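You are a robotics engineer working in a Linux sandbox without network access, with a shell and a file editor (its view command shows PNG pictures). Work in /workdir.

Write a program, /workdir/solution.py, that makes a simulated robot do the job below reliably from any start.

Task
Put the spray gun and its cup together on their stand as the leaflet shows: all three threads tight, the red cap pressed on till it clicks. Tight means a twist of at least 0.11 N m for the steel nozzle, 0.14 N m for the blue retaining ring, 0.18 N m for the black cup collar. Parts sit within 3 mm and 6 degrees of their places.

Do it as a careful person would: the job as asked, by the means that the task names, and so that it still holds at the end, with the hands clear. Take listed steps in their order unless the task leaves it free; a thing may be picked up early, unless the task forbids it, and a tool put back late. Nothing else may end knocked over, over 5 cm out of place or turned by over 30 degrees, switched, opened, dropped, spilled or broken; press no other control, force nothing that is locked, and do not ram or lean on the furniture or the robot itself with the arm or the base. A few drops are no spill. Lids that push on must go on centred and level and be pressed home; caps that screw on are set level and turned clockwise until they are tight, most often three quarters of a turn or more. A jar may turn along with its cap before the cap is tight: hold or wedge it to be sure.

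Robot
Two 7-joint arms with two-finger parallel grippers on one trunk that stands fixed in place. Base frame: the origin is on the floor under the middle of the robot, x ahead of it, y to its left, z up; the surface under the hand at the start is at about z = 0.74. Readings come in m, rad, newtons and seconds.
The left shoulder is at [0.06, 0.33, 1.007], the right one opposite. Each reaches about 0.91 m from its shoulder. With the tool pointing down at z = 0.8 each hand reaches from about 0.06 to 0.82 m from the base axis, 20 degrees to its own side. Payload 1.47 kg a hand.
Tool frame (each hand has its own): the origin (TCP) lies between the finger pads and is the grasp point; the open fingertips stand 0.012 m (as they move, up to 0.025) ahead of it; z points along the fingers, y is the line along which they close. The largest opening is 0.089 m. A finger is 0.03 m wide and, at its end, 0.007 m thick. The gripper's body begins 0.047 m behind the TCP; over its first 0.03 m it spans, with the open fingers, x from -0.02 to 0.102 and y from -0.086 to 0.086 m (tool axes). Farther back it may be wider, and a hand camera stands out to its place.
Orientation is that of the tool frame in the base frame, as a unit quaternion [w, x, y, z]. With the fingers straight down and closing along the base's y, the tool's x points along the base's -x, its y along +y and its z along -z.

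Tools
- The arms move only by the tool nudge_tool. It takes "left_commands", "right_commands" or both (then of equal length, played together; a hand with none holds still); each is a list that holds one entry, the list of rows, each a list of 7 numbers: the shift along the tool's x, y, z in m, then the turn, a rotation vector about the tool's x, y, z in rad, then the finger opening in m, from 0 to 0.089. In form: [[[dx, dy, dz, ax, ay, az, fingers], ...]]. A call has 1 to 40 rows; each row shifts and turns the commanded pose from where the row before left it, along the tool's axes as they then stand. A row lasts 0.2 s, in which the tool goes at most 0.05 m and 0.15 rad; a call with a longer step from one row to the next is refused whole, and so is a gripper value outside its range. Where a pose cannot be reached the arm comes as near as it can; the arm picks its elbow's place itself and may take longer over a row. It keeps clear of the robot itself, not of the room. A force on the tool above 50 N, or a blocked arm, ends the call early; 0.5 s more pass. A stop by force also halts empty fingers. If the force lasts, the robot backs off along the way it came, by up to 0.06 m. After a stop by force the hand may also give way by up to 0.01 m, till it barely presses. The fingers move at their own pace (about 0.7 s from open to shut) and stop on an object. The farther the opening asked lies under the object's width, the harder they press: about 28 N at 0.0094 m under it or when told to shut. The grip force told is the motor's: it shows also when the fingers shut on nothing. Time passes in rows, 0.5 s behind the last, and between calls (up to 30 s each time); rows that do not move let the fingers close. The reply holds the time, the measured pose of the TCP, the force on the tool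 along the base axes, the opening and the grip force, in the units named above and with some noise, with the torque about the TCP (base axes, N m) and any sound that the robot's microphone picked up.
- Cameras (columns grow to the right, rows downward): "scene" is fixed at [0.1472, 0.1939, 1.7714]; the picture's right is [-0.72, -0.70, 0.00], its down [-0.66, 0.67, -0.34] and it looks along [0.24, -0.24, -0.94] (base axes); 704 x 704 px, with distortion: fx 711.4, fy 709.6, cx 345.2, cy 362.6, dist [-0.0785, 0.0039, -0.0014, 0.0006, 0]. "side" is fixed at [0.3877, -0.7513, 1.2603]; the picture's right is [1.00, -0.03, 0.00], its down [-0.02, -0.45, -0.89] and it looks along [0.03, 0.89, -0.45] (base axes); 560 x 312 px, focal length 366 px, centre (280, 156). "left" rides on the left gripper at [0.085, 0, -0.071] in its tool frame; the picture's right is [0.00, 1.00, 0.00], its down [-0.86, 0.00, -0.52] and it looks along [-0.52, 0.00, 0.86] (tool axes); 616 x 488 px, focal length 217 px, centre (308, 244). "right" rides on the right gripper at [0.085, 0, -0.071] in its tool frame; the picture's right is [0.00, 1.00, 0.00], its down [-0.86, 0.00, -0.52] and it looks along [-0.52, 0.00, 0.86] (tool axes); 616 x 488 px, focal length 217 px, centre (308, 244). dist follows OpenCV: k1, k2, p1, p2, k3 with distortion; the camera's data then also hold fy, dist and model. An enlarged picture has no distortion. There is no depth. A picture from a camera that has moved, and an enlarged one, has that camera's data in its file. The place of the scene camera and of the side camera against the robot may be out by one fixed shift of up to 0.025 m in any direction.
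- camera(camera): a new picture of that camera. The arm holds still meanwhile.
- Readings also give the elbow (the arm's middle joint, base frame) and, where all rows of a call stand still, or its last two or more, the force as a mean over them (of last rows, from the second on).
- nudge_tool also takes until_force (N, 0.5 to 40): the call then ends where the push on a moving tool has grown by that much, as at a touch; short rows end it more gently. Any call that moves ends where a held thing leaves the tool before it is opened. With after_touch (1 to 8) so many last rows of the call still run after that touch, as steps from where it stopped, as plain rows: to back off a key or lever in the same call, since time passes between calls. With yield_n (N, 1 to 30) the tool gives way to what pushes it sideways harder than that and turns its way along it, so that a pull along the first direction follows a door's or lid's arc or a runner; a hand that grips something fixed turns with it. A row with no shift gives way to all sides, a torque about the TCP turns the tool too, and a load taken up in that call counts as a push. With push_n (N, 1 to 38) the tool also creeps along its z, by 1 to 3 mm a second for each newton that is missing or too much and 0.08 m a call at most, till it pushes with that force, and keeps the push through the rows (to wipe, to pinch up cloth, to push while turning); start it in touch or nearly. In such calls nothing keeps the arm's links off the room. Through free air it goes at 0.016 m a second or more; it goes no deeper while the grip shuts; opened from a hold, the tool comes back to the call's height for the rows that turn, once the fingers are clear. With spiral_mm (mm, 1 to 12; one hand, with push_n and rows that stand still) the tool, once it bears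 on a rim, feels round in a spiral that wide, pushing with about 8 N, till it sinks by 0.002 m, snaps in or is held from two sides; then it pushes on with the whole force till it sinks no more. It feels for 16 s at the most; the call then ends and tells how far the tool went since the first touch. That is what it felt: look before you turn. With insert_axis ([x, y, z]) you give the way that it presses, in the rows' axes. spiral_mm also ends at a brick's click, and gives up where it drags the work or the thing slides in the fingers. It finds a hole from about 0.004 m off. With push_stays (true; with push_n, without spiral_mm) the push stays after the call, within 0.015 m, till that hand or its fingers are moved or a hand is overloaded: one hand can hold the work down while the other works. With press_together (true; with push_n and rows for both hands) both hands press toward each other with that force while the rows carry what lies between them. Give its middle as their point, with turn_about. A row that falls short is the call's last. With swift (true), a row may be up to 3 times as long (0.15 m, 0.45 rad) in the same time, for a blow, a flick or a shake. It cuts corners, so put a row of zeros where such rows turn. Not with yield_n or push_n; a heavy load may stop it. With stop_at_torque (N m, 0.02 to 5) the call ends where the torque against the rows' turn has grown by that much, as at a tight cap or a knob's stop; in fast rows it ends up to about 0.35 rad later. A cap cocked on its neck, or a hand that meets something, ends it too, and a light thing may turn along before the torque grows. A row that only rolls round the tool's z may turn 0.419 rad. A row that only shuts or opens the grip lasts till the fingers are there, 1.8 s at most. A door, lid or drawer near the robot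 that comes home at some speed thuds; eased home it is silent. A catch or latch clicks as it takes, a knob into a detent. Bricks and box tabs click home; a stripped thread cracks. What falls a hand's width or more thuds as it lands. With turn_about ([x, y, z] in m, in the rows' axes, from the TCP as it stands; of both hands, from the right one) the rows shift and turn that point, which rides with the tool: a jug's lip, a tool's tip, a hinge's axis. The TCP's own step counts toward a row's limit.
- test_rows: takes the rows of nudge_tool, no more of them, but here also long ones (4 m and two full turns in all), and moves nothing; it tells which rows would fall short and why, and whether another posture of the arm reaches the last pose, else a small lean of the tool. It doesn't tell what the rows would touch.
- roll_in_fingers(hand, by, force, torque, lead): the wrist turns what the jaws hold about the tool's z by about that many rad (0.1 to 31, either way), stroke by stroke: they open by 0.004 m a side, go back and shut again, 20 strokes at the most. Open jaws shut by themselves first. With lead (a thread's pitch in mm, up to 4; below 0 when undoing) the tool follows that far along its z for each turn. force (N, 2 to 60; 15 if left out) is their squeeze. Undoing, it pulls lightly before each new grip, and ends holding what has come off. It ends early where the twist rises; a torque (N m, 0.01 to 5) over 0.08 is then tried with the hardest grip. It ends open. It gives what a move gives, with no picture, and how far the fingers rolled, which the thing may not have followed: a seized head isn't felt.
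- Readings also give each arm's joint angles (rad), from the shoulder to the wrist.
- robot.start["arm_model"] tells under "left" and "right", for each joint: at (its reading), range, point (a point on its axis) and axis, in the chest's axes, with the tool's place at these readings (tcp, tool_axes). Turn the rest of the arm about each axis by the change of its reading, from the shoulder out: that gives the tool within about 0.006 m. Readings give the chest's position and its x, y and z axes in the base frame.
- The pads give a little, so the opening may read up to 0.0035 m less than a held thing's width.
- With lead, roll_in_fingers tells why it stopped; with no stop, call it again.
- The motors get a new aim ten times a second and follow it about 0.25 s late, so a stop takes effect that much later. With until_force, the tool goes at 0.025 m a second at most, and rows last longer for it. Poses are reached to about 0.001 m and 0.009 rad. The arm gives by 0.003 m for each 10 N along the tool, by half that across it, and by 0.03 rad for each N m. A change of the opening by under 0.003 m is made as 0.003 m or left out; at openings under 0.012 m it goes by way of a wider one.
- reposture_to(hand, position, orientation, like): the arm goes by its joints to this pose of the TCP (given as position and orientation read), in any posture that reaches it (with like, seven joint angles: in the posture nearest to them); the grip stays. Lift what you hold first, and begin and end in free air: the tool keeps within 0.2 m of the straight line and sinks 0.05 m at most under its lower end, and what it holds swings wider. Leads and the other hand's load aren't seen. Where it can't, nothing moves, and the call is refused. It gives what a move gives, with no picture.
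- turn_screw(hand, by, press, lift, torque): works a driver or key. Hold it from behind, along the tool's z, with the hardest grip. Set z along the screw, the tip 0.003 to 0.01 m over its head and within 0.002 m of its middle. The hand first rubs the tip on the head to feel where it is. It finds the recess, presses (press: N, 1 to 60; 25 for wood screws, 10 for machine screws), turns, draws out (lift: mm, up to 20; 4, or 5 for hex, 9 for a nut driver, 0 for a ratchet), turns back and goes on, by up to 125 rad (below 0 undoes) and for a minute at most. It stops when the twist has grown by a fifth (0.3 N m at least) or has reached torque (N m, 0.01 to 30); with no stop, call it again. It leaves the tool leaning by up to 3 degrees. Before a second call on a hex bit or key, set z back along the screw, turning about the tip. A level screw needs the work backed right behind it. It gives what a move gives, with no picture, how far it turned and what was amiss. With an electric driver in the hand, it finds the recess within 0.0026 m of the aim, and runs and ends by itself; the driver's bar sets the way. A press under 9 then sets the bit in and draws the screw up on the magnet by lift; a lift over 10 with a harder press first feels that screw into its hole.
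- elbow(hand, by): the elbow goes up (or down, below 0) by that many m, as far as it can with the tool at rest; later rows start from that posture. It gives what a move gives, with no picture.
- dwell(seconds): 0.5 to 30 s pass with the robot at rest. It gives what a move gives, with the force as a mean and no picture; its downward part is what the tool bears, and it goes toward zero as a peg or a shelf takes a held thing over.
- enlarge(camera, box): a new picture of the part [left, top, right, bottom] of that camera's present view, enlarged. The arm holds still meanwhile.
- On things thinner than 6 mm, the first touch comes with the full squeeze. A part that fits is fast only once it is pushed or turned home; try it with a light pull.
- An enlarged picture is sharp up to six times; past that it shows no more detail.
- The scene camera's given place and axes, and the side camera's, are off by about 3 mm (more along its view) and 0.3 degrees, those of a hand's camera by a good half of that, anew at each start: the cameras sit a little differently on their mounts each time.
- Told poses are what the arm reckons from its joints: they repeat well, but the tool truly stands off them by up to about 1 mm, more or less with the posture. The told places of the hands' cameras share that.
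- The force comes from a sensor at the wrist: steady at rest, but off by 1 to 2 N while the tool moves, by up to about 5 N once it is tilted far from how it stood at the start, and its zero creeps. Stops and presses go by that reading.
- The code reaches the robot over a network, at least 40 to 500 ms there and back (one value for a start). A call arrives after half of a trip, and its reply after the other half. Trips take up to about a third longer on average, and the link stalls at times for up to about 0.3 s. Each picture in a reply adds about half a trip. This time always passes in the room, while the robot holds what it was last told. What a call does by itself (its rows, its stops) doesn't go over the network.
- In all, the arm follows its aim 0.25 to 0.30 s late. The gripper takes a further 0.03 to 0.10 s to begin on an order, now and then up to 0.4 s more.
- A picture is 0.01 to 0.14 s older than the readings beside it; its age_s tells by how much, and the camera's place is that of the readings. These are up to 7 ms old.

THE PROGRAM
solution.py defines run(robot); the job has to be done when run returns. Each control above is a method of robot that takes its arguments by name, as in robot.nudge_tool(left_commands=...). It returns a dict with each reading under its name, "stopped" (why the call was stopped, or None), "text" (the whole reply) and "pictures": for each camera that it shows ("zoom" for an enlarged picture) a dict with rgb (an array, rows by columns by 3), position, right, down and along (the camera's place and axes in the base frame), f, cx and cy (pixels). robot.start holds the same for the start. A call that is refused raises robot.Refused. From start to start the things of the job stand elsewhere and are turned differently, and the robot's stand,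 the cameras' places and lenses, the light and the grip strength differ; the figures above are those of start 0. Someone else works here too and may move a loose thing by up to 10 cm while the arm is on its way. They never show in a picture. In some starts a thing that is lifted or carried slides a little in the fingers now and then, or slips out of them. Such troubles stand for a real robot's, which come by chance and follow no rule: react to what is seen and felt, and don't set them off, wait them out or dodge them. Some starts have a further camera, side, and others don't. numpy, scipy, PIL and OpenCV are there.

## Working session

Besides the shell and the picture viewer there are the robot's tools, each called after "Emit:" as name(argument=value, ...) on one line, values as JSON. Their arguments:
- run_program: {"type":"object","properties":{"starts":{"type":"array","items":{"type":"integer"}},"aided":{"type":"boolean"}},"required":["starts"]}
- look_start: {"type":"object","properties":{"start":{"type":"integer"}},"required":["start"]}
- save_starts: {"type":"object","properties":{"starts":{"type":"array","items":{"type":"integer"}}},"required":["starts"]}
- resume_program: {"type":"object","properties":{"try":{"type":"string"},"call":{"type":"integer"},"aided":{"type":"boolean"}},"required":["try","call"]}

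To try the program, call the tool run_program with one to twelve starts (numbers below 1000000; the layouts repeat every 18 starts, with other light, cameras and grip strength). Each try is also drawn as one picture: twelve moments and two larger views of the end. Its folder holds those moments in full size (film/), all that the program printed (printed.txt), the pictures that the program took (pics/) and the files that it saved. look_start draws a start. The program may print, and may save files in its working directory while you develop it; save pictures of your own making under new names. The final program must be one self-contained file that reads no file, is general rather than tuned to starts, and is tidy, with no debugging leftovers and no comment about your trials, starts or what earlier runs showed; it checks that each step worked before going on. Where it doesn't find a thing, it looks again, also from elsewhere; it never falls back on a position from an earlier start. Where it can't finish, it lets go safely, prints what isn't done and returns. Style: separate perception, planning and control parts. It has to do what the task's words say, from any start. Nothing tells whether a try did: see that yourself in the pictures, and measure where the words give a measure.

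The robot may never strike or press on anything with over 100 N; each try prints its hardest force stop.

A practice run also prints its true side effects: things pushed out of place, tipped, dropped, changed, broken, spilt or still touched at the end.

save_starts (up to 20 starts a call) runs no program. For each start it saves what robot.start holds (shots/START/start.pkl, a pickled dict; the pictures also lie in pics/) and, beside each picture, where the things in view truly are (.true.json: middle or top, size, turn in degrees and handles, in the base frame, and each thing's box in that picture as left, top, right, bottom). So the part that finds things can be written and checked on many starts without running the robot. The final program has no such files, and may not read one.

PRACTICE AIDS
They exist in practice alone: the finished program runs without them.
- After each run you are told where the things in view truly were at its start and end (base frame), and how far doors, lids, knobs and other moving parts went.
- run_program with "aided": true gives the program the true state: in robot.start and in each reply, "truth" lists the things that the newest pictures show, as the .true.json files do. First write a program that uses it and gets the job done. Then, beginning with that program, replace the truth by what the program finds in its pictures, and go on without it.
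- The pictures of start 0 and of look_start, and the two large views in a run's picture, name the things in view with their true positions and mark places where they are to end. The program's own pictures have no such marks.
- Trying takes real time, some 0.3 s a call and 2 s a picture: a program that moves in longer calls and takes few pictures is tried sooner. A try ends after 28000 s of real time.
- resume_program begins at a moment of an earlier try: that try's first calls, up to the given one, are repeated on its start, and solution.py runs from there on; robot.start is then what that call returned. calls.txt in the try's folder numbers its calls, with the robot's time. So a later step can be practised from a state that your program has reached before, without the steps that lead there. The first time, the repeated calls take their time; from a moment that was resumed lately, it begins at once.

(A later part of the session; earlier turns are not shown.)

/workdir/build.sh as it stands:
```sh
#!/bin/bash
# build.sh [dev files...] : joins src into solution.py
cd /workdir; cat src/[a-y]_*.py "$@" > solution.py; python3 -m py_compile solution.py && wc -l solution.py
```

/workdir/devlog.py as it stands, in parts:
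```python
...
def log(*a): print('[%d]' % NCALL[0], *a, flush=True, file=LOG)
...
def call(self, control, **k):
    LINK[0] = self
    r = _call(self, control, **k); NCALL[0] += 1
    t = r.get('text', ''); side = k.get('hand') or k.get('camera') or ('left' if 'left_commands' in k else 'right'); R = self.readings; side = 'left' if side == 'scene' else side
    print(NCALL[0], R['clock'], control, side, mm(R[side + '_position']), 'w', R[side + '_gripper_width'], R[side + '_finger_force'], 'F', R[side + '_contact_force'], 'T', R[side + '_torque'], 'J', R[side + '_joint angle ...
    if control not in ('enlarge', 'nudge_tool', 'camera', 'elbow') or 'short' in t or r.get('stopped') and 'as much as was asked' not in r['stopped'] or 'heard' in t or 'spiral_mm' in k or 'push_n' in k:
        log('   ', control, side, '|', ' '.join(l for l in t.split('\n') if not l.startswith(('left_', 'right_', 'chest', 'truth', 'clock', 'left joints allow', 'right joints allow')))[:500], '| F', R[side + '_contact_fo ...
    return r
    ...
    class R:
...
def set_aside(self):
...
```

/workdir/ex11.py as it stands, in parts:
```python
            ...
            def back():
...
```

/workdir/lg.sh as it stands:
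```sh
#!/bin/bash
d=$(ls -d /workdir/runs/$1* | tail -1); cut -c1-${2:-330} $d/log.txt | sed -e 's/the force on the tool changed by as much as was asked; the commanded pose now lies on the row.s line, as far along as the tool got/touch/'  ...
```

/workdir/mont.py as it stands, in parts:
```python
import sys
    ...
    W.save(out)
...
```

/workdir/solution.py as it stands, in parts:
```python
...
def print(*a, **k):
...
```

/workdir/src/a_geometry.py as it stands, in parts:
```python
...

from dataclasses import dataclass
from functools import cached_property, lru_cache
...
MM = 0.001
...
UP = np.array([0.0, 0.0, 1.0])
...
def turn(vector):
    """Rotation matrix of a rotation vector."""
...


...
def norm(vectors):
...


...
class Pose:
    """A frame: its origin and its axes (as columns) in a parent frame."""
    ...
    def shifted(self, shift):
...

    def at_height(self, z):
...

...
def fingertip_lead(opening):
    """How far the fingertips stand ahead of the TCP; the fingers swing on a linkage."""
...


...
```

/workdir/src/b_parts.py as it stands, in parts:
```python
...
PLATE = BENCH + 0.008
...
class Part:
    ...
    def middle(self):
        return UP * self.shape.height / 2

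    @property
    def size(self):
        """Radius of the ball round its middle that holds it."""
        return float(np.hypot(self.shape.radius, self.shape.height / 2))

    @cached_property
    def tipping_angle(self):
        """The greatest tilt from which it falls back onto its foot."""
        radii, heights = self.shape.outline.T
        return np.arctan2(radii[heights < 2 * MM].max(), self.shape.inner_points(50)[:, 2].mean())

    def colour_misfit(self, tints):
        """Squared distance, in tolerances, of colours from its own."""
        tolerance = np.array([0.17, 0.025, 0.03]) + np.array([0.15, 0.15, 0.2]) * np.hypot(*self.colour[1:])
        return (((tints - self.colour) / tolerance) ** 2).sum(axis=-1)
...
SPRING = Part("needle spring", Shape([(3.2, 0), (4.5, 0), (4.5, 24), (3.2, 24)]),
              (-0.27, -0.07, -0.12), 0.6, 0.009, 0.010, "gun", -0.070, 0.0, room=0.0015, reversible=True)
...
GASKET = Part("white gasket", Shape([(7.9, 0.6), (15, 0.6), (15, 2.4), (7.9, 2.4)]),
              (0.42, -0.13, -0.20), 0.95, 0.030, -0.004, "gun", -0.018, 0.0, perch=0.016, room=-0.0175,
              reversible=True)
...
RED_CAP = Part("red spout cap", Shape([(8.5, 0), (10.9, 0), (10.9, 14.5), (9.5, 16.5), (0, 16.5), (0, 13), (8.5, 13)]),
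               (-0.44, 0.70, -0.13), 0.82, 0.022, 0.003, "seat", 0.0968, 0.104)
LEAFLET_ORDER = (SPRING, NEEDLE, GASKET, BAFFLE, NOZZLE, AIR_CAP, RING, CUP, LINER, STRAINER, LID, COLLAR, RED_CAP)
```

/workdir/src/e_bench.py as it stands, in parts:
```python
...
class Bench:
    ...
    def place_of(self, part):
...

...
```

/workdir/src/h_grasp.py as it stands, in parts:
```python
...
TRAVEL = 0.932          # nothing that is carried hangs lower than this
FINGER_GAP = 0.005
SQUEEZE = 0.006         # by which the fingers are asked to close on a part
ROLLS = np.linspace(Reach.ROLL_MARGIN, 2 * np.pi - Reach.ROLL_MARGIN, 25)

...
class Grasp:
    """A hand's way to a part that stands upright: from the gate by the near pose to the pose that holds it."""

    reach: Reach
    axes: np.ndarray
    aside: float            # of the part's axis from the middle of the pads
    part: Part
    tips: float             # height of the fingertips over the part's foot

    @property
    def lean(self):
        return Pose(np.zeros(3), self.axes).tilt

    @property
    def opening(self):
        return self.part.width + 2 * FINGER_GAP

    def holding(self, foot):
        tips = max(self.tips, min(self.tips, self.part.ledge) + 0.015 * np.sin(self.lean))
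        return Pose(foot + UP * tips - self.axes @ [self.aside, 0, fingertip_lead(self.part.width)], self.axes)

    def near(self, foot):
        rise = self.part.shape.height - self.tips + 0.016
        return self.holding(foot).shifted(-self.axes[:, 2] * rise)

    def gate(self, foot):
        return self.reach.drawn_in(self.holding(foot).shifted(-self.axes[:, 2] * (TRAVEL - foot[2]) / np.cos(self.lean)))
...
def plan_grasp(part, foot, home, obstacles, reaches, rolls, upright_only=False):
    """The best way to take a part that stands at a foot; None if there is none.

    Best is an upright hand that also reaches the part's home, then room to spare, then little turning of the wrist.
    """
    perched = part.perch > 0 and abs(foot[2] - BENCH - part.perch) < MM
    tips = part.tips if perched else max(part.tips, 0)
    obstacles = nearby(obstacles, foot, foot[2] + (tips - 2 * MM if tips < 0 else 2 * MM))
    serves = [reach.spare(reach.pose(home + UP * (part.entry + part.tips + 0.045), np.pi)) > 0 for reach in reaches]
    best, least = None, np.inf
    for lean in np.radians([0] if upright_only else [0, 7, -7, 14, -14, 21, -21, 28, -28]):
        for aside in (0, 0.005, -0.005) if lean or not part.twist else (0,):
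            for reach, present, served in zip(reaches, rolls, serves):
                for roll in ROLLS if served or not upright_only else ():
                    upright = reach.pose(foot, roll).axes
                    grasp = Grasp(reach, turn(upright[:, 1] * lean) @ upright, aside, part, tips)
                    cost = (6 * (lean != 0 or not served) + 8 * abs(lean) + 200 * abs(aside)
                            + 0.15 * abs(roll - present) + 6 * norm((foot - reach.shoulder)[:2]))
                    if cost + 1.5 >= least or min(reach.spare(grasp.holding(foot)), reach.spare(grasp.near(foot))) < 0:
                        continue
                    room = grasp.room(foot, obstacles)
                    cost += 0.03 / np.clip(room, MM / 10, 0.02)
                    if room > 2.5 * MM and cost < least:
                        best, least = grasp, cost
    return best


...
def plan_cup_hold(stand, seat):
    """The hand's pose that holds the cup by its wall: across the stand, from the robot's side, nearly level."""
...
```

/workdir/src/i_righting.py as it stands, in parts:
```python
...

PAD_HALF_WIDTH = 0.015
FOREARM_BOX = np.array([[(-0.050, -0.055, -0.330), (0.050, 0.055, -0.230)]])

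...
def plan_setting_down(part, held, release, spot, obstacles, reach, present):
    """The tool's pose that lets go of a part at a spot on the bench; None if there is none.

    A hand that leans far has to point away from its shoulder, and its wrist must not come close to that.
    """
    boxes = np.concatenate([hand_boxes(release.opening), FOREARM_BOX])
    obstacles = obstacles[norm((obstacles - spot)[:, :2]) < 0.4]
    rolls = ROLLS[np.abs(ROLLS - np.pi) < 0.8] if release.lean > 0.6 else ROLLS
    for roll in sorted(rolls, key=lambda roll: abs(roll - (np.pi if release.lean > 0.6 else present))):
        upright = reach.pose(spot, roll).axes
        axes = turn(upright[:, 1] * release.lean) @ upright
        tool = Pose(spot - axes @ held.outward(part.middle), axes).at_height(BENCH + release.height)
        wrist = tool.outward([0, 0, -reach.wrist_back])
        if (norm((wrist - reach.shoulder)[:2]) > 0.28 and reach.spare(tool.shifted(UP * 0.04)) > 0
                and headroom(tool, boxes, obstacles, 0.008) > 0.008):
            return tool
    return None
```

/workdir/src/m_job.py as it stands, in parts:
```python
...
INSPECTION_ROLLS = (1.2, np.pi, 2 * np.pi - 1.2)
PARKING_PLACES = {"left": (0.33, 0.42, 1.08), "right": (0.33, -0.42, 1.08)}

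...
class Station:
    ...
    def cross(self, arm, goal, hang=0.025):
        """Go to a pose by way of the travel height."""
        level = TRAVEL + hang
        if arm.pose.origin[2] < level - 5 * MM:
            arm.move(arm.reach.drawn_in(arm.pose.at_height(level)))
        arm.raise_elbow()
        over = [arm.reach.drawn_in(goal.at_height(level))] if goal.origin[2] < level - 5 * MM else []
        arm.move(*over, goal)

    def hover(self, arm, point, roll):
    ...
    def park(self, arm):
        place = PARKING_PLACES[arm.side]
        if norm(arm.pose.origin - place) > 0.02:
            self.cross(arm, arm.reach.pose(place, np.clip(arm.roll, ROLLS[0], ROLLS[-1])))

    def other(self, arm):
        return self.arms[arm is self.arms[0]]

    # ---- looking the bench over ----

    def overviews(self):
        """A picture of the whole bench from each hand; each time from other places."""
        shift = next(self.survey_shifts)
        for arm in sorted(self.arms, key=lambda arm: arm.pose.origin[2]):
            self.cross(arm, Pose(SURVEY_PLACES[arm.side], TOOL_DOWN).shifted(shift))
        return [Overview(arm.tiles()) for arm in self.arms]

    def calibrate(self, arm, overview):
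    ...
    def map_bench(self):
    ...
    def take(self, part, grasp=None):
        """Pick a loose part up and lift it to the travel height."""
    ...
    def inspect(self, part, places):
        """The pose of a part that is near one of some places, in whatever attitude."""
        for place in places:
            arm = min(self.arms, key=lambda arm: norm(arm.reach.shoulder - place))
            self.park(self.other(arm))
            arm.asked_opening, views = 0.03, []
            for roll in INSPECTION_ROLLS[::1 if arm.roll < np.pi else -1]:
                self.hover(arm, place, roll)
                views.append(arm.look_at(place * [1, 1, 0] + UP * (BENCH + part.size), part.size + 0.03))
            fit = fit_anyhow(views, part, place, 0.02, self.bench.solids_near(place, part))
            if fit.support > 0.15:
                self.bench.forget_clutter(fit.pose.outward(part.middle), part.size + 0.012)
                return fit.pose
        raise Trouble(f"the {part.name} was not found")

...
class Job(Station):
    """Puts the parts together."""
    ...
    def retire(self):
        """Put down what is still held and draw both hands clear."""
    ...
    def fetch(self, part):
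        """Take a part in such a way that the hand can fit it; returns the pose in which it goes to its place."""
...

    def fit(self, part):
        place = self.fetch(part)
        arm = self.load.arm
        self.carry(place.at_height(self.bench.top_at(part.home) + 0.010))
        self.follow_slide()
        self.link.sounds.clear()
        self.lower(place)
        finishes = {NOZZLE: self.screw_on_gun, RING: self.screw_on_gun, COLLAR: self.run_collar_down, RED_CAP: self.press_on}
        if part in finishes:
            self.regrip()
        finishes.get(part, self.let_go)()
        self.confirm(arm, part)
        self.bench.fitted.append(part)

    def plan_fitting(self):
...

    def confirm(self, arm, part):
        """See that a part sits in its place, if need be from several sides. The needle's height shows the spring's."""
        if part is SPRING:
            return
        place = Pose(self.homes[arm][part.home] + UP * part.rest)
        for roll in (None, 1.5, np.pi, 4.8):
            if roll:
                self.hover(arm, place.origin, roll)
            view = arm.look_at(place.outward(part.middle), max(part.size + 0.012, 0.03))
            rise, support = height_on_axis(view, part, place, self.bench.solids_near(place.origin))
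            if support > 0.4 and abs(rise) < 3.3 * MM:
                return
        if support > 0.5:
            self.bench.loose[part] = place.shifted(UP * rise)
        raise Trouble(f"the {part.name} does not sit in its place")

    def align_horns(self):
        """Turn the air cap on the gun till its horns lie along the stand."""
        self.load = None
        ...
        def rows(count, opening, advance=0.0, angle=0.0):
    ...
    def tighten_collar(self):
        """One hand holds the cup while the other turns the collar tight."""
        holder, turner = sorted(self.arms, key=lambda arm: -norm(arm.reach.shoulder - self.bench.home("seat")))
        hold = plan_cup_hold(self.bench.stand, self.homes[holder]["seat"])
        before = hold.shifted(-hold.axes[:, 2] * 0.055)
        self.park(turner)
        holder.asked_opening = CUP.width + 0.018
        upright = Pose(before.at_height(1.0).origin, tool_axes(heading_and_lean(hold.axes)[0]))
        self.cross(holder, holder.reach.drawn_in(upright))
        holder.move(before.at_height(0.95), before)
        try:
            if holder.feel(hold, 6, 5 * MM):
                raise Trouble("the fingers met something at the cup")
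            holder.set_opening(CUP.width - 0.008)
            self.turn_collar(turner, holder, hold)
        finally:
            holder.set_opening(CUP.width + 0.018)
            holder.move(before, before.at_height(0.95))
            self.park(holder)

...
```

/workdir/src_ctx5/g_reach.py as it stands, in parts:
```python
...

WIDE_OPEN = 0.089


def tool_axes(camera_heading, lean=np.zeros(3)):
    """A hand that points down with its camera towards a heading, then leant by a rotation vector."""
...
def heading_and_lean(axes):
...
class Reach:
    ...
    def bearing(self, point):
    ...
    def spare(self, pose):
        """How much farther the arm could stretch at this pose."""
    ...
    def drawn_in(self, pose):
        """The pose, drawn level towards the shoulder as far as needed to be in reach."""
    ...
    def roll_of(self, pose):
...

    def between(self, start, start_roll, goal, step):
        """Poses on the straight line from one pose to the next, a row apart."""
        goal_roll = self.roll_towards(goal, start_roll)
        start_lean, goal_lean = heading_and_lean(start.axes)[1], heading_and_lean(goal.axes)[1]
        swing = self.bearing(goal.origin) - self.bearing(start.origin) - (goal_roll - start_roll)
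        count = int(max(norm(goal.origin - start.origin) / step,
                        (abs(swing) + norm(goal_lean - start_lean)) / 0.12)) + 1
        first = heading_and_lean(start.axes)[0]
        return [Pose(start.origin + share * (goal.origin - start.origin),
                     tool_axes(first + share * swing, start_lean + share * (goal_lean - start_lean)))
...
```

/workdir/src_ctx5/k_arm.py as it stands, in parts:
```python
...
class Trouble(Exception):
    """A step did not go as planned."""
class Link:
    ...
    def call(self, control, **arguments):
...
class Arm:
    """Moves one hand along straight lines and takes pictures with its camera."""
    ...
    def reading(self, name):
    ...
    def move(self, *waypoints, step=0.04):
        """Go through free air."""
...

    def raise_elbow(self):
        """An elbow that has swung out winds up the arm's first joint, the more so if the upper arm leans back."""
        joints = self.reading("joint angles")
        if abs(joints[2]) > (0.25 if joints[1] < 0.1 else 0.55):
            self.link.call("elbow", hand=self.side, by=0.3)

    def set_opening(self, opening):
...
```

```bash
cd /workdir; sed -n '238,245p;263,271p;434,443p' runs/029_start132/trace.txt | cut -c1-200; python3 mont.py g 3 500 runs/029_start132/v236.jpg runs/029_start132/v238.jpg runs/029_start132/v434.jpg
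```

```text
238 574.4 enlarge right [548.2, 33.3, 783.1] w 0.0409 0.1 F [0.9, -0.2, 0.1] T [0.02, 0.13, -0.01] J [0.218, 0.709, 0.522, 1.714, -0.597, 0.773, -2.096]
239 577.1 nudge_tool right [550.1, 33.8, 765.9] w 0.0409 0.1 F [0.6, -0.1, 0.4] T [0.02, 0.07, 0.0] J [0.222, 0.749, 0.51, 1.703, -0.611, 0.745, -2.1]
240 578.4 nudge_tool right [550.0, 34.0, 765.7] w 0.0409 0.8 F [0.4, -0.3, 2.3] T [0.06, 0.09, 0.02] J [0.23, 0.747, 0.503, 1.702, -0.616, 0.749, -2.086]
241 580.5 nudge_tool right [551.4, 34.3, 768.0] w 0.0203 2.1 F [-0.6, -1.6, 7.4] T [0.05, 0.1, 0.0] J [0.229, 0.744, 0.504, 1.7, -0.614, 0.749, -2.087]
242 582.5 nudge_tool right [551.6, 34.3, 767.9] w 0.0396 0.0 F [0.6, -0.1, 0.2] T [0.01, 0.09, -0.01] J [0.229, 0.747, 0.506, 1.696, -0.613, 0.756, -2.091]
243 584.0 nudge_tool right [547.2, 32.8, 779.6] w 0.0396 0.0 F [0.4, -0.5, -0.1] T [0.07, 0.05, 0.0] J [0.216, 0.714, 0.52, 1.717, -0.599, 0.766, -2.094]
244 585.4 nudge_tool right [547.3, 34.3, 783.5] w 0.0396 0.1 F [0.5, -0.3, 0.2] T [0.03, 0.07, 0.0] J [0.215, 0.71, 0.525, 1.714, -0.595, 0.775, -2.107]
245 587.6 nudge_tool right [547.3, 35.1, 957.7] w 0.0396 0.0 F [0.6, -0.3, -0.2] T [0.04, 0.08, 0.0] J [0.152, 0.483, 0.656, 1.55, -0.41, 1.134, -2.248]
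263 640.7 enlarge right [550.1, 32.7, 784.0] w 0.0396 0.0 F [0.7, -0.5, 0.1] T [0.07, 0.09, 0.0] J [0.375, 0.663, 0.326, 1.719, -0.419, 0.73, -2.208]
264 642.7 nudge_tool right [548.0, 33.8, 784.6] w 0.0396 0.2 F [0.5, -0.2, -0.1] T [0.02, 0.06, -0.01] J [0.379, 0.66, 0.328, 1.724, -0.421, 0.728, -2.203]
265 644.7 nudge_tool right [551.5, 33.7, 765.9] w 0.0396 0.0 F [0.5, 0.0, 0.6] T [0.01, 0.02, 0.0] J [0.377, 0.702, 0.319, 1.712, -0.431, 0.696, -2.201]
266 645.9 nudge_tool right [550.4, 34.1, 765.9] w 0.04 0.2 F [1.8, -0.4, 2.5] T [-0.02, 0.06, 0.02] J [0.377, 0.7, 0.321, 1.717, -0.435, 0.695, -2.206]
267 648.5 nudge_tool right [550.4, 34.8, 767.8] w 0.0239 0.4 F [0.6, -0.4, 5.4] T [-0.05, 0.05, -0.01] J [0.379, 0.698, 0.321, 1.714, -0.435, 0.698, -2.206]
268 651.0 nudge_tool right [549.9, 34.6, 768.1] w 0.04 0.1 F [0.7, -0.4, -0.2] T [0.05, 0.09, -0.01] J [0.379, 0.698, 0.323, 1.714, -0.433, 0.702, -2.206]
269 652.4 nudge_tool right [548.7, 33.7, 780.9] w 0.04 0.1 F [0.5, -0.6, 0.1] T [0.08, 0.07, 0.0] J [0.372, 0.668, 0.332, 1.723, -0.422, 0.723, -2.206]
270 653.8 nudge_tool right [549.0, 33.6, 784.0] w 0.04 0.1 F [0.5, -0.2, 0.0] T [0.02, 0.05, -0.01] J [0.37, 0.663, 0.335, 1.721, -0.419, 0.728, -2.208]
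271 656.0 nudge_tool right [546.7, 33.8, 957.4] w 0.04 0.0 F [0.5, -0.2, 0.0] T [0.02, 0.07, -0.01] J [0.314, 0.431, 0.436, 1.566, -0.288, 1.1, -2.314]
434 1159.4 enlarge right [545.5, 29.6, 783.7] w 0.0396 0.1 F [-0.1, -0.4, -0.2] T [0.04, -0.03, 0.0] J [0.311, 0.625, 0.394, 1.833, -0.66, 0.621, -1.995]
435 1162.4 nudge_tool right [551.3, 30.3, 767.2] w 0.0396 0.3 F [-0.3, -0.3, 2.0] T [0.12, 0.03, 0.03] J [0.328, 0.672, 0.372, 1.805, -0.686, 0.606, -1.977]
436 1163.6 nudge_tool right [551.4, 30.4, 767.2] w 0.0396 0.8 F [0.1, -0.5, 5.0] T [0.02, 0.04, 0.02] J [0.326, 0.67, 0.372, 1.806, -0.689, 0.599, -1.979]
437 1164.8 nudge_tool right [551.3, 30.3, 767.2] w 0.0396 0.0 F [1.2, -0.2, 5.5] T [0.04, 0.02, 0.05] J [0.328, 0.668, 0.37, 1.81, -0.691, 0.595, -1.977]
438 1166.0 nudge_tool right [551.5, 30.5, 767.1] w 0.0396 0.7 F [0.3, -0.7, 8.5] T [0.01, 0.09, 0.09] J [0.328, 0.672, 0.37, 1.805, -0.688, 0.602, -1.974]
439 1167.3 nudge_tool right [551.6, 30.1, 767.0] w 0.04 1.9 F [1.2, -0.7, 9.4] T [-0.04, 0.08, 0.04] J [0.321, 0.674, 0.375, 1.803, -0.681, 0.602, -1.984]
440 1169.6 nudge_tool right [550.5, 29.4, 768.0] w 0.0245 0.0 F [-0.3, -1.3, 1.7] T [0.04, -0.01, 0.01] J [0.323, 0.668, 0.377, 1.808, -0.682, 0.606, -1.981]
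441 1171.2 nudge_tool right [550.9, 30.3, 767.8] w 0.0403 0.1 F [0.0, -0.6, -0.4] T [0.08, -0.03, 0.01] J [0.325, 0.67, 0.375, 1.805, -0.682, 0.606, -1.981]
442 1172.7 nudge_tool right [545.7, 29.7, 783.3] w 0.0403 0.1 F [-0.1, -0.7, -0.4] T [0.09, -0.04, 0.01] J [0.312, 0.627, 0.393, 1.833, -0.668, 0.618, -1.986]
443 1174.9 nudge_tool right [546.3, 30.0, 957.2] w 0.0403 0.0 F [0.3, -0.4, -0.3] T [0.05, 0.03, 0.0] J [0.216, 0.37, 0.548, 1.702, -0.429, 0.97, -2.199]
```

View /workdir/pics/g.png

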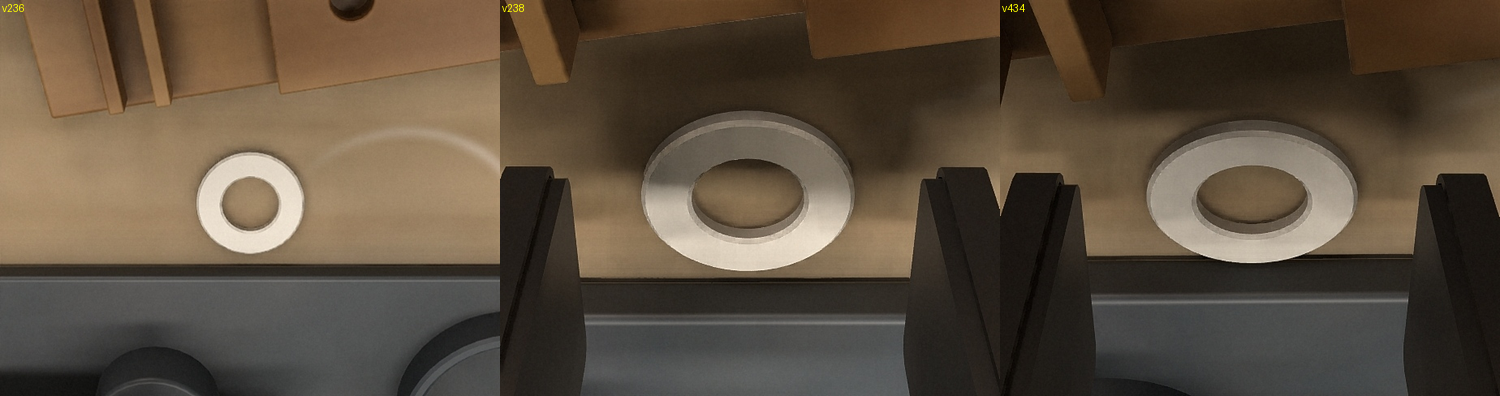

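```bash
cd /workdir; for d in runs/027_* runs/026_* runs/025_* runs/028_* runs/029_*; do grep -H "left the tool\|has slipped\|turned in" $d/log.txt | cut -c1-120 | while read l; do n=$(echo "$l" | sed 's/.*:\[\([0-9]*\)\].*/\1/'); echo "$l" | sed 's/log.txt//;s/nudge_tool//' | cut -c6-130; case "$l" in *"left the tool"*) awk -v n=$n '$1>=n-3 && $1<=n' $d/trace.txt | cut -c1-75 | sed 's/^/        /';; esac; done; done 2>/dev/null | head -150
```

```text
027_start109/:[158]      right | stopped in row 5 (right hand): the held thing left the tool; the
        155 331.8 nudge_tool right [414.4, -86.7, 771.8] w 0.0369 0.0 F [0.1, 0.2, 
        156 333.4 nudge_tool right [414.5, -86.7, 771.9] w 0.027 16.2 F [0.0, 0.3, 
        157 333.4 enlarge right [414.5, -86.7, 771.9] w 0.027 16.2 F [0.0, 0.3, 0.3
        158 335.2 nudge_tool right [413.7, -88.0, 899.6] w 0.0201 0.1 F [0.4, -0.5,
027_start109/:[158] PRINT Trying again: the right arm was stopped: stopped in row 5 (right hand): the held t
027_start109/:[220]      right | heard: thud stopped in row 5 (right hand): the held thing left th
027_start109/:[220] PRINT Trying again: the right arm was stopped: stopped in row 5 (right hand): the held t
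027_start112/:[271]      left | stopped in row 5 (left hand): the held thing left the tool; the co
        268 604.0 nudge_tool left [601.8, 83.5, 778.5] w 0.0223 0.0 F [0.6, 0.1, -0
        269 605.4 nudge_tool left [601.9, 83.5, 778.6] w 0.0121 17.9 F [0.7, 0.2, -
        270 605.4 enlarge left [601.9, 83.5, 778.6] w 0.0121 17.9 F [0.7, 0.2, -0.2
        271 607.3 nudge_tool left [602.5, 82.8, 874.7] w 0.0059 0.1 F [0.4, -0.1, -
027_start112/:[271] PRINT Trying again: the left arm was stopped: stopped in row 5 (left hand): the held thi
027_start113/:[141]      right | stopped in row 6 (right hand): the held thing left the tool; the
        138 213.5 nudge_tool right [539.3, -255.2, 768.5] w 0.0307 0.1 F [0.1, 0.2,
        139 215.2 nudge_tool right [539.3, -255.2, 768.5] w 0.0209 16.6 F [0.1, 0.4
        140 215.2 enlarge right [539.3, -255.2, 768.5] w 0.0209 16.6 F [0.1, 0.4, 0
        141 217.1 nudge_tool right [538.7, -255.6, 942.6] w 0.0145 0.0 F [-0.5, 0.2
027_start113/:[141] PRINT Trying again: the right arm was stopped: stopped in row 6 (right hand): the held t
027_start115/:[49]      right | heard: thud stopped in row 5 (right hand): the held thing left the
027_start115/:[49] PRINT Trying again: the right arm was stopped: stopped in row 5 (right hand): the held th
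027_start120/:[66]      left | heard: thud stopped in row 3 (left hand): the held thing left the t
027_start120/:[66] PRINT Trying again: the left arm was stopped: stopped in row 3 (left hand): the held thin
027_start121/:[322]      left | heard: thud stopped in row 7 (left hand): the held thing left the
027_start121/:[322] PRINT Trying again: the left arm was stopped: stopped in row 7 (left hand): the held thi
027_start124/:[220]      left | heard: thud stopped in row 4 (left hand): the held thing left the
027_start124/:[220] PRINT Trying again: the left arm was stopped: stopped in row 4 (left hand): the held thi
027_start124/:[338]      left | stopped in row 14 (left hand): the held thing left the tool; the c
        335 703.3 nudge_tool left [423.2, 232.2, 763.5] w 0.06 21.2 F [-0.3, 0.4, 0
        336 703.3 enlarge left [423.2, 232.2, 763.5] w 0.06 21.2 F [-0.3, 0.4, 0.2]
        337 706.0 nudge_tool left [423.5, 231.2, 956.1] w 0.0597 20.8 F [-0.5, 0.4,
        338 709.7 nudge_tool left [476.2, 189.0, 955.9] w 0.0541 0.1 F [-0.8, 0.4, 
027_start124/:[338] PRINT Trying again: the left arm was stopped: stopped in row 14 (left hand): the held th
025_start3/:[104]      right | stopped in row 6 (right hand): the held thing left the tool; the co
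        101 186.0 nudge_tool right [518.3, -22.9, 793.1] w 0.0188 0.1 F [-0.8, -0.4
        102 187.6 nudge_tool right [518.4, -22.9, 793.1] w 0.0093 20.6 F [-0.9, -0.
        103 187.6 enlarge right [518.4, -22.9, 793.1] w 0.0093 20.6 F [-0.9, -0.6, 
        104 189.8 nudge_tool right [518.6, -24.2, 915.1] w 0.0023 0.1 F [-0.8, -0.3
025_start3/:[104] PRINT Trying again: the right arm was stopped: stopped in row 6 (right hand): the held thi
029_start132/:[440]      right | stopped in row 3 (right hand): the held thing left the tool; the
        437 1164.8 nudge_tool right [551.3, 30.3, 767.2] w 0.0396 0.0 F [1.2, -0.2,
        438 1166.0 nudge_tool right [551.5, 30.5, 767.1] w 0.0396 0.7 F [0.3, -0.7,
        439 1167.3 nudge_tool right [551.6, 30.1, 767.0] w 0.04 1.9 F [1.2, -0.7, 9
        440 1169.6 nudge_tool right [550.5, 29.4, 768.0] w 0.0245 0.0 F [-0.3, -1.3
029_start133/:[306]      right | stopped in row 4 (right hand): the held thing left the tool; the
        303 752.0 nudge_tool right [642.6, -168.4, 768.1] w 0.0292 0.1 F [-0.1, -0.
        304 753.1 nudge_tool right [642.7, -169.5, 769.2] w 0.0292 0.0 F [0.1, -0.6
        305 755.1 nudge_tool right [642.7, -169.5, 769.0] w 0.0213 16.6 F [-0.2, -0
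        306 756.5 nudge_tool right [643.2, -169.9, 810.2] w 0.0149 0.0 F [0.2, -0.3
029_start133/:[306] PRINT Trying again: the right arm was stopped: stopped in row 4 (right hand): the held t
029_start133/:[347]      right | heard: thud stopped in row 11 (right hand): the held thing left t
029_start133/:[347] PRINT Trying again: the right arm was stopped: stopped in row 11 (right hand): the held
```

```bash
cd /workdir; cp -r src src_ctx6; python3 - <<'EOF'
import re
def sub(path, old, new, n=1):
    s = open(path).read(); assert s.count(old) >= 1, (path, old); open(path, 'w').write(s.replace(old, new, n))

# posture
sub('src/g_reach.py', '''    def between(self, start''', '''    def posture(self, pose):
        """Joint angles near to those that reach a pose with the elbow up."""
        sign = 1 if self.side == "right" else -1
        roll = self.roll_of(pose)
        return [sign * self.bearing(pose.origin), 0, 0, 1.6, 0, 1.4 + pose.tilt * np.cos(roll), sign * (roll - np.pi)]

    def between(self, start''')
sub('src/k_arm.py', '''    def raise_elbow(self):
        """An elbow that has swung out winds up the arm's first joint, the more so if the upper arm leans back."""
        joints = self.reading("joint angles")
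        if abs(joints[2]) > (0.25 if joints[1] < 0.1 else 0.55):
            self.link.call("elbow", hand=self.side, by=0.3)
''', '''    def swing(self, goal):
        """Go to a pose by the joints, into the posture with the elbow up; the arm stays where it is if it can't."""
        x, y, z, w = Rotation.from_matrix(goal.axes).as_quat()
        with suppress(Trouble):
            self.link.call("reposture_to", hand=self.side, position=goal.origin.tolist(), orientation=[w, x, y, z],
                           like=self.reach.posture(goal))
''')
sub('src/k_arm.py', '''    @property
    def roll(self):''', '''    @property
    def elbow_is_out(self):
        return abs(self.reading("joint angles")[2]) > 0.8

    @property
    def roll(self):''')
sub('src/a_geometry.py', 'from dataclasses', 'from contextlib import suppress\nfrom dataclasses')
sub('src/m_job.py', '''        """Go to a pose by way of the travel height."""
        level = TRAVEL + hang
        if arm.pose.origin[2] < level - 5 * MM:
            arm.move(arm.reach.drawn_in(arm.pose.at_height(level)))
        arm.raise_elbow()
        over = [arm.reach.drawn_in(goal.at_height(level))] if goal.origin[2] < level - 5 * MM else []
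        arm.move(*over, goal)
''', '''        """Go to a pose by way of the travel height. Straight moves let the elbow drift out; a swing brings it up."""
        def above(pose, level):
            return [arm.reach.drawn_in(pose.at_height(level))] if pose.origin[2] < level - 3 * MM else []

        far = norm((goal.origin - arm.pose.origin)[:2]) > 0.05
        swings = arm.elbow_is_out or max(goal.tilt, arm.pose.tilt) > STEEP_LEAN or (far and self.load is None)
        level = TRAVEL + hang + SWING_SAG * swings
        for pose in above(arm.pose, level):
            arm.move(pose)
        if swings:
            arm.swing([*above(goal, level), goal][0])
        arm.move(*above(goal, TRAVEL + hang), goal)
''')
sub('src/m_job.py', 'PARKING_PLACES = {', 'SWING_SAG = 0.05\nPARKING_PLACES = {')
sub('src/g_reach.py', 'WIDE_OPEN = 0.089\n', 'WIDE_OPEN = 0.089\nSTEEP_LEAN = 0.6\n')
sub('src/i_righting.py', '''    rolls = ROLLS[np.abs(ROLLS - np.pi) < 0.8] if release.lean > 0.6 else ROLLS
    for roll in sorted(rolls, key=lambda roll: abs(roll - (np.pi if release.lean > 0.6 else present))):
''', '''    steep = release.lean > STEEP_LEAN
    for roll in np.pi + np.array([0, -0.25, 0.25]) if steep else sorted(ROLLS, key=lambda roll: abs(roll - present)):
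''')

# thin parts
sub('src/h_grasp.py', '''    def holding(self, foot):
        tips = max(self.tips, min(self.tips, self.part.ledge) + 0.015 * np.sin(self.lean))
        return Pose(foot + UP * tips - self.axes @ [self.aside, 0, fingertip_lead(self.part.width)], self.axes)
''', '''    @property
    def pad_height(self):
        """Height of the pads' ends over the foot, at the part's axis; their low corners must clear what is below."""
        slope = self.axes[2, 0]
        return max(self.tips, min(self.tips, self.part.ledge) + self.aside * slope + PAD_HALF_WIDTH * abs(slope))

    def holding(self, foot):
        in_hand = [self.aside, 0, fingertip_lead(self.part.width)]
        return Pose(foot + UP * self.pad_height - self.axes @ in_hand, self.axes)
''')
sub('src/h_grasp.py', 'tips = part.tips if perched else max(part.tips, 0)', 'tips = part.tips if perched else max(part.tips, -0.4 * MM)')
sub('src/h_grasp.py', 'foot[2] + (tips - 2 * MM if tips < 0 else 2 * MM))', 'foot[2] + (tips - 2 * MM if tips < -MM else 2 * MM))')
sub('src/h_grasp.py', '''        for aside in (0, 0.005, -0.005) if lean or not part.twist else (0,):''', '''        for aside in (0, 0.005, -0.005, 0.012 * np.sign(lean))[:4 if lean else 1 if part.twist else 3]:''')
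sub('src/h_grasp.py', '''                    if cost + 1.5 >= least or min(reach.spare(grasp.holding(foot)), reach.spare(grasp.near(foot))) < 0:
                        continue
''', '''                    if cost + 1.5 >= least or grasp.pad_height > part.grip_top - 1.6 * MM:
                        continue
                    if min(reach.spare(grasp.holding(foot)), reach.spare(grasp.near(foot))) < 0:
                        continue
''')
sub('src/h_grasp.py', 'FINGER_GAP = 0.005\n', 'FINGER_GAP = 0.005\nPAD_HALF_WIDTH = 0.015\n')
sub('src/i_righting.py', 'PAD_HALF_WIDTH = 0.015\n', '')
sub('src/b_parts.py', '''    @cached_property
    def tipping_angle''', '''    @property
    def grip_top(self):
        """The height up to which it is wide enough for the jaws."""
        radii, heights = self.shape.outline.T
        return heights[radii > self.width / 2 - MM].max()

    @cached_property
    def tipping_angle''')
EOF
./build.sh; python3 - <<'EOF'
exec(open('/workdir/solution.py').read())
for s in (1,-1):
    up=tool_axes(0.3); a=turn(up[:,1]*0.2*s)@up; print(s, a[2,0], a[:,2])
for p in LEAFLET_ORDER: print(p.name,p.grip_top,p.tips)
EOF
```

```text
2051 solution.py
1 0.19866933079506116 [ 0.18979606  0.0587108  -0.98006658]
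-1 -0.19866933079506116 [-0.18979606 -0.0587108  -0.98006658]
needle spring 0.024 0.01
paint needle 0.033 0.015
white gasket 0.0024 -0.004
black baffle ring 0.009000000000000001 0.002
steel nozzle 0.011 0.003
brass air cap 0.024 0.007
blue retaining ring 0.023899999999999998 0.005
grey outer cup 0.0638 0.04
white cup liner 0.0578 0.044
green strainer 0.021 0.014
yellow cup lid 0.018000000000000002 0.0055
black cup collar 0.0147 0.003
red spout cap 0.0145 0.003
```

```bash
cd /workdir; python3 - <<'EOF'
def sub(path, old, new, n=1):
    s = open(path).read(); assert s.count(old) >= 1, (path, old); open(path, 'w').write(s.replace(old, new, n))
sub('src/h_grasp.py', '0.012 * np.sign(lean))', '-0.012 * np.sign(lean))')
sub('src/m_job.py', '''    def fit(self, part):
        place = self.fetch(part)
''', '''    def fit(self, part):
        if not self.has_dropped_in(part):
            self.bring(part)
        self.bench.fitted.append(part)

    def bring(self, part):
        place = self.fetch(part)
''')
sub('src/m_job.py', '''        finishes.get(part, self.let_go)()
        self.confirm(arm, part)
        self.bench.fitted.append(part)
''', '''        finishes.get(part, self.let_go)()
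        if part is not SPRING and not self.sits(arm, part):
            raise Trouble(f"the {part.name} does not sit in its place")
''')
sub('src/m_job.py', '''    def confirm(self, arm, part):
        """See that a part sits in its place, if need be from several sides. The needle's height shows the spring's."""
        if part is SPRING:
            return
        place''', '''    def has_dropped_in(self, part):
        """A part that was lost right over its place may have fallen into it; one that needs fastening is taken again."""
        home = self.bench.home(part.home)
        if part is SPRING or part not in self.doubted or norm((self.doubted[part] - home)[:2]) > 0.012:
            return False
        arm = self.nearest_arm(home)
        self.park(self.other(arm))
        self.hover(arm, home, 0.6)
        sits = self.sits(arm, part)
        if sits and (part.twist or part is RED_CAP):
            self.bench.loose[part] = self.bench.place_of(part)
        return sits and part not in self.bench.loose

    def sits(self, arm, part):
        """See whether a part sits in its place, if need be from several sides. The needle's height shows the spring's."""
        self.bench.loose.pop(part, None)
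        self.doubted.pop(part, None)
        place''')
sub('src/m_job.py', '''            if support > 0.4 and abs(rise) < 3.3 * MM:
                return
        if support > 0.5:
            self.bench.loose[part] = place.shifted(UP * rise)
        raise Trouble(f"the {part.name} does not sit in its place")
''', '''            if support > 0.4 and abs(rise) < 3.3 * MM:
                return True
        if support > 0.5:
            self.bench.loose[part] = place.shifted(UP * rise)
        else:
            self.doubted[part] = place.origin
        return False
''')
sub('src/m_job.py', '''            arm = min(self.arms, key=lambda arm: norm(arm.reach.shoulder - place))
''', '''            arm = self.nearest_arm(place)
''')
sub('src/m_job.py', '''    # ---- looking the bench over ----
''', '''    def nearest_arm(self, point):
        return min(self.arms, key=lambda arm: norm(arm.reach.shoulder - point))

    # ---- looking the bench over ----
''')
sub('src/m_job.py', '''        holder, turner = sorted(self.arms, key=lambda arm: -norm(arm.reach.shoulder - self.bench.home("seat")))
''', '''        turner = self.nearest_arm(self.bench.home("seat"))
        holder = self.other(turner)
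''')
EOF
grep -n "Job.confirm\|confirm" devlog.py src/*.py; sed -i "s/if control not in ('enlarge', 'nudge_tool', 'camera', 'elbow')/if control not in ('enlarge', 'nudge_tool', 'camera', 'elbow', 'reposture_to')/" devlog.py
./lg.sh 027_start123 300 | tail -22; tail -30 runs/027_start123/trace.txt | cut -c1-220 | head -24
```

```text
[310] PRINT Trying again: the right arm fell short by 0.020 m.
[310] state tighten
[311]     right | right hand out of reach, approached as far as the arm can: row 1 (row 1: the arm is stretched; short by 0.02 m and 0.035 rad) | F [0.5, 0.8, -0.4]
[312]     right | right hand out of reach, approached as far as the arm can: row 1 (row 1: the arm is stretched; short by 0.018 m and 0.035 rad) | F [0.3, 0.8, 0.0]
[313]     right | right hand out of reach, approached as far as the arm can: row 1 (row 1: the arm is stretched; short by 0.018 m and 0.035 rad) | F [0.4, 0.8, -0.1]
[313] PRINT Trying again: the right arm fell short by 0.018 m.
[313] state tighten
[314]     right | right hand out of reach, approached as far as the arm can: row 1 (row 1: the arm is stretched; short by 0.018 m and 0.017 rad) | F [0.4, 0.8, -0.3]
[315]     right | right hand out of reach, approached as far as the arm can: row 1 (row 1: the arm is stretched; short by 0.018 m and 0.017 rad) | F [0.2, 0.7, 0.0]
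[316]     right | right hand out of reach, approached as far as the arm can: row 1 (row 1: the arm is stretched; short by 0.017 m and 0.017 rad) | F [0.4, 0.8, -0.2]
[316] PRINT Trying again: the right arm fell short by 0.017 m.
[316] state tighten
[317]     right | right hand out of reach, approached as far as the arm can: row 1 (row 1: the arm is stretched; short by 0.018 m and 0.017 rad) | F [0.4, 0.9, -0.4]
[318]     right | right hand out of reach, approached as far as the arm can: row 1 (row 1: the arm is stretched; short by 0.017 m and 0.017 rad) | F [0.4, 0.7, -0.3]
[319]     right | right hand out of reach, approached as far as the arm can: row 1 (row 1: the arm is stretched; short by 0.016 m and 0.017 rad) | F [0.5, 0.8, -0.1]
[319] PRINT Trying again: the right arm fell short by 0.016 m.
[319] state tighten
[320]     right | right hand out of reach, approached as far as the arm can: row 1 (row 1: the arm is stretched; short by 0.016 m and 0.017 rad) | F [0.5, 0.8, -0.1]
[321]     right | right hand out of reach, approached as far as the arm can: row 1 (row 1: the arm is stretched; short by 0.016 m and 0.017 rad) | F [0.5, 0.8, -0.4]
[322]     right | right hand out of reach, approached as far as the arm can: row 1 (row 1: the arm is stretched; short by 0.016 m and 0.017 rad) | F [0.6, 0.8, -0.4]
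[322] PRINT Giving up: the right arm fell short by 0.016 m.
[323] PRINT Not done: fit the black cup collar, fit the red spout cap.
294 680.5 nudge_tool left [568.8, 210.3, 830.1] w 0.06 16.6 F [-0.5, 0.6, 0.4] T [-0.05, -0.11, 0.02] J [0.393, 0.356, -0.171, 2.002, 0.086, 0.792, 0.761]
295 685.2 nudge_tool left [569.0, 210.4, 829.6] w 0.0591 16.4 F [-0.8, 0.3, 0.7] T [-0.04, -0.08, 0.04] J [0.37, 0.356, -0.148, 2.002, 0.075, 0.791, 0.766]
296 690.2 nudge_tool left [569.4, 210.6, 829.3] w 0.0597 17.0 F [-1.2, 1.1, 1.0] T [-0.03, -0.04, 0.03] J [0.386, 0.356, -0.164, 2.005, 0.077, 0.785, 0.77]
297 695.0 nudge_tool left [568.9, 210.9, 828.6] w 0.0597 16.8 F [-1.4, 1.5, 0.6] T [0.04, -0.11, 0.02] J [0.361, 0.356, -0.14, 2.005, 0.07, 0.785, 0.766]
298 699.9 nudge_tool left [569.4, 210.4, 828.4] w 0.0591 17.1 F [-0.4, 1.0, 0.5] T [-0.05, -0.09, 0.02] J [0.379, 0.36, -0.157, 2.002, 0.08, 0.787, 0.761]
299 704.7 nudge_tool left [568.9, 210.5, 828.3] w 0.06 18.5 F [-0.3, 0.7, 0.7] T [-0.04, -0.11, 0.02] J [0.361, 0.358, -0.138, 2.004, 0.068, 0.787, 0.775]
300 709.7 nudge_tool left [569.7, 210.5, 827.9] w 0.0591 17.0 F [-0.6, 1.0, 0.5] T [-0.08, -0.13, 0.03] J [0.342, 0.36, -0.119, 2.002, 0.061, 0.785, 0.773]
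301 714.6 nudge_tool left [569.6, 210.5, 828.2] w 0.06 16.7 F [0.2, 1.2, 2.5] T [-0.02, -0.13, 0.02] J [0.367, 0.358, -0.143, 2.007, 0.072, 0.78, 0.773]
302 716.1 nudge_tool left [569.3, 210.3, 827.0] w 0.0705 0.1 F [-1.0, 0.3, 0.5] T [-0.02, -0.14, 0.02] J [0.365, 0.361, -0.143, 2.005, 0.072, 0.78, 0.77]
303 717.3 nudge_tool left [569.0, 209.8, 856.2] w 0.0705 0.1 F [-0.8, 0.3, 0.2] T [-0.02, -0.1, 0.02] J [0.37, 0.309, -0.147, 1.984, 0.059, 0.852, 0.778]
304 717.3 enlarge left [569.0, 209.8, 856.2] w 0.0705 0.1 F [-0.8, 0.3, 0.2] T [-0.02, -0.1, 0.02] J [0.37, 0.309, -0.147, 1.984, 0.059, 0.852, 0.778]
305 719.6 nudge_tool left [569.0, 210.5, 956.8] w 0.0705 0.0 F [-1.1, 0.5, 0.2] T [-0.06, -0.15, 0.03] J [0.37, 0.187, -0.15, 1.843, 0.031, 1.114, 0.796]
306 722.4 nudge_tool left [329.8, 420.6, 1079.7] w 0.0705 0.0 F [-0.8, 0.5, 0.2] T [-0.05, -0.1, 0.02] J [0.106, -0.698, -0.286, 2.288, -0.185, 1.532, 1.037]
307 723.5 elbow right [329.2, -418.9, 1079.7] w 0.0525 0.1 F [0.4, 0.7, -0.2] T [-0.1, 0.06, -0.01] J [0.122, -0.705, -0.291, 2.29, -0.19, 1.536, 1.358]
308 727.8 nudge_tool right [494.4, 190.5, 1002.6] w 0.0684 0.1 F [0.3, 0.5, -0.1] T [-0.08, 0.03, -0.02] J [0.813, 0.974, 0.243, 0.478, -0.202, 1.698, 0.965]
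309 728.6 nudge_tool right [494.1, 191.3, 1002.4] w 0.0684 0.0 F [0.4, 0.7, -0.2] T [-0.1, 0.05, -0.01] J [0.824, 0.993, 0.225, 0.44, -0.192, 1.714, 0.96]
310 729.5 nudge_tool right [493.9, 191.2, 1001.1] w 0.0684 0.2 F [0.2, 0.7, -0.2] T [-0.08, 0.02, -0.01] J [0.822, 0.99, 0.227, 0.45, -0.192, 1.709, 0.953]
311 730.3 nudge_tool right [494.1, 192.3, 1000.8] w 0.0684 0.0 F [0.5, 0.8, -0.4] T [-0.11, 0.07, -0.01] J [0.826, 1.004, 0.227, 0.428, -0.194, 1.717, 0.951]
312 731.2 nudge_tool right [494.0, 193.1, 1000.9] w 0.0684 0.1 F [0.3, 0.8, 0.0] T [-0.11, 0.03, -0.01] J [0.836, 1.035, 0.223, 0.367, -0.195, 1.742, 0.948]
313 732.0 nudge_tool right [494.2, 193.9, 1000.0] w 0.0684 0.0 F [0.4, 0.8, -0.1] T [-0.1, 0.05, -0.01] J [0.834, 1.028, 0.223, 0.382, -0.195, 1.733, 0.941]
314 732.9 nudge_tool right [494.1, 194.0, 999.7] w 0.0684 0.0 F [0.4, 0.8, -0.3] T [-0.12, 0.06, 0.0] J [0.834, 1.03, 0.223, 0.382, -0.195, 1.733, 0.942]
315 733.7 nudge_tool right [493.0, 194.7, 999.1] w 0.0684 0.0 F [0.2, 0.7, 0.0] T [-0.1, 0.02, 0.0] J [0.843, 1.049, 0.22, 0.346, -0.195, 1.749, 0.941]
316 734.6 nudge_tool right [493.9, 194.5, 999.3] w 0.0684 0.1 F [0.4, 0.8, -0.2] T [-0.11, 0.05, -0.01] J [0.834, 1.021, 0.218, 0.4, -0.19, 1.723, 0.942]
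317 735.6 nudge_tool right [493.9, 194.7, 999.2] w 0.0684 0.2 F [0.4, 0.9, -0.4] T [-0.13, 0.05, 0.0] J [0.834, 1.021, 0.218, 0.398, -0.19, 1.723, 0.942]
```

```bash
cd /workdir; python3 - <<'EOF'
def sub(path, old, new, n=1):
    s = open(path).read(); assert s.count(old) >= 1, (path, old); open(path, 'w').write(s.replace(old, new, n))
sub('src/m_job.py', '''        upright = Pose(before.at_height(1.0).origin, tool_axes(heading_and_lean(hold.axes)[0]))
        self.cross(holder, holder.reach.drawn_in(upright))
        holder.move(before.at_height(0.95), before)
''', '''        self.cross(holder, before)
''')
sub('src/m_job.py', '''            holder.move(before, before.at_height(0.95))
''', '''            holder.move(before)
''')
EOF
cat > ex14.py <<'EOF'

def run(robot):
    job = Job(robot); L, R = job.arms; job.park(R); job.park(L)
    for x, y in ((.52, .01), (.52, .21), (.57, .11), (.62, .01), (.62, .21), (.52, .11), (.57, .21)):
        stand = Pose([x, y - .1045, 0], turn(UP * np.pi / 2)); seat = np.array([x, y, PLATE])
        hold = plan_cup_hold(stand, seat); before = hold.shifted(-hold.axes[:, 2] * 0.055)
        job.cross(R, before.at_height(0.99)); j0 = R.reading('joint angles')
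        rep = job.link.call('test_rows', right_commands=[R.rows([before, hold])])
        log(x, y, 'J', j0, R.reading('elbow'), rep['text'][:200])
    job.park(R)
    job.map_bench()
    try:
        for _ in range(3):
            job.take(GASKET); job.set_aside()
    except Trouble as e: print(e)
    job.retire()
EOF
./build.sh devlog.py ex14.py
```

```text
2232 solution.py
```

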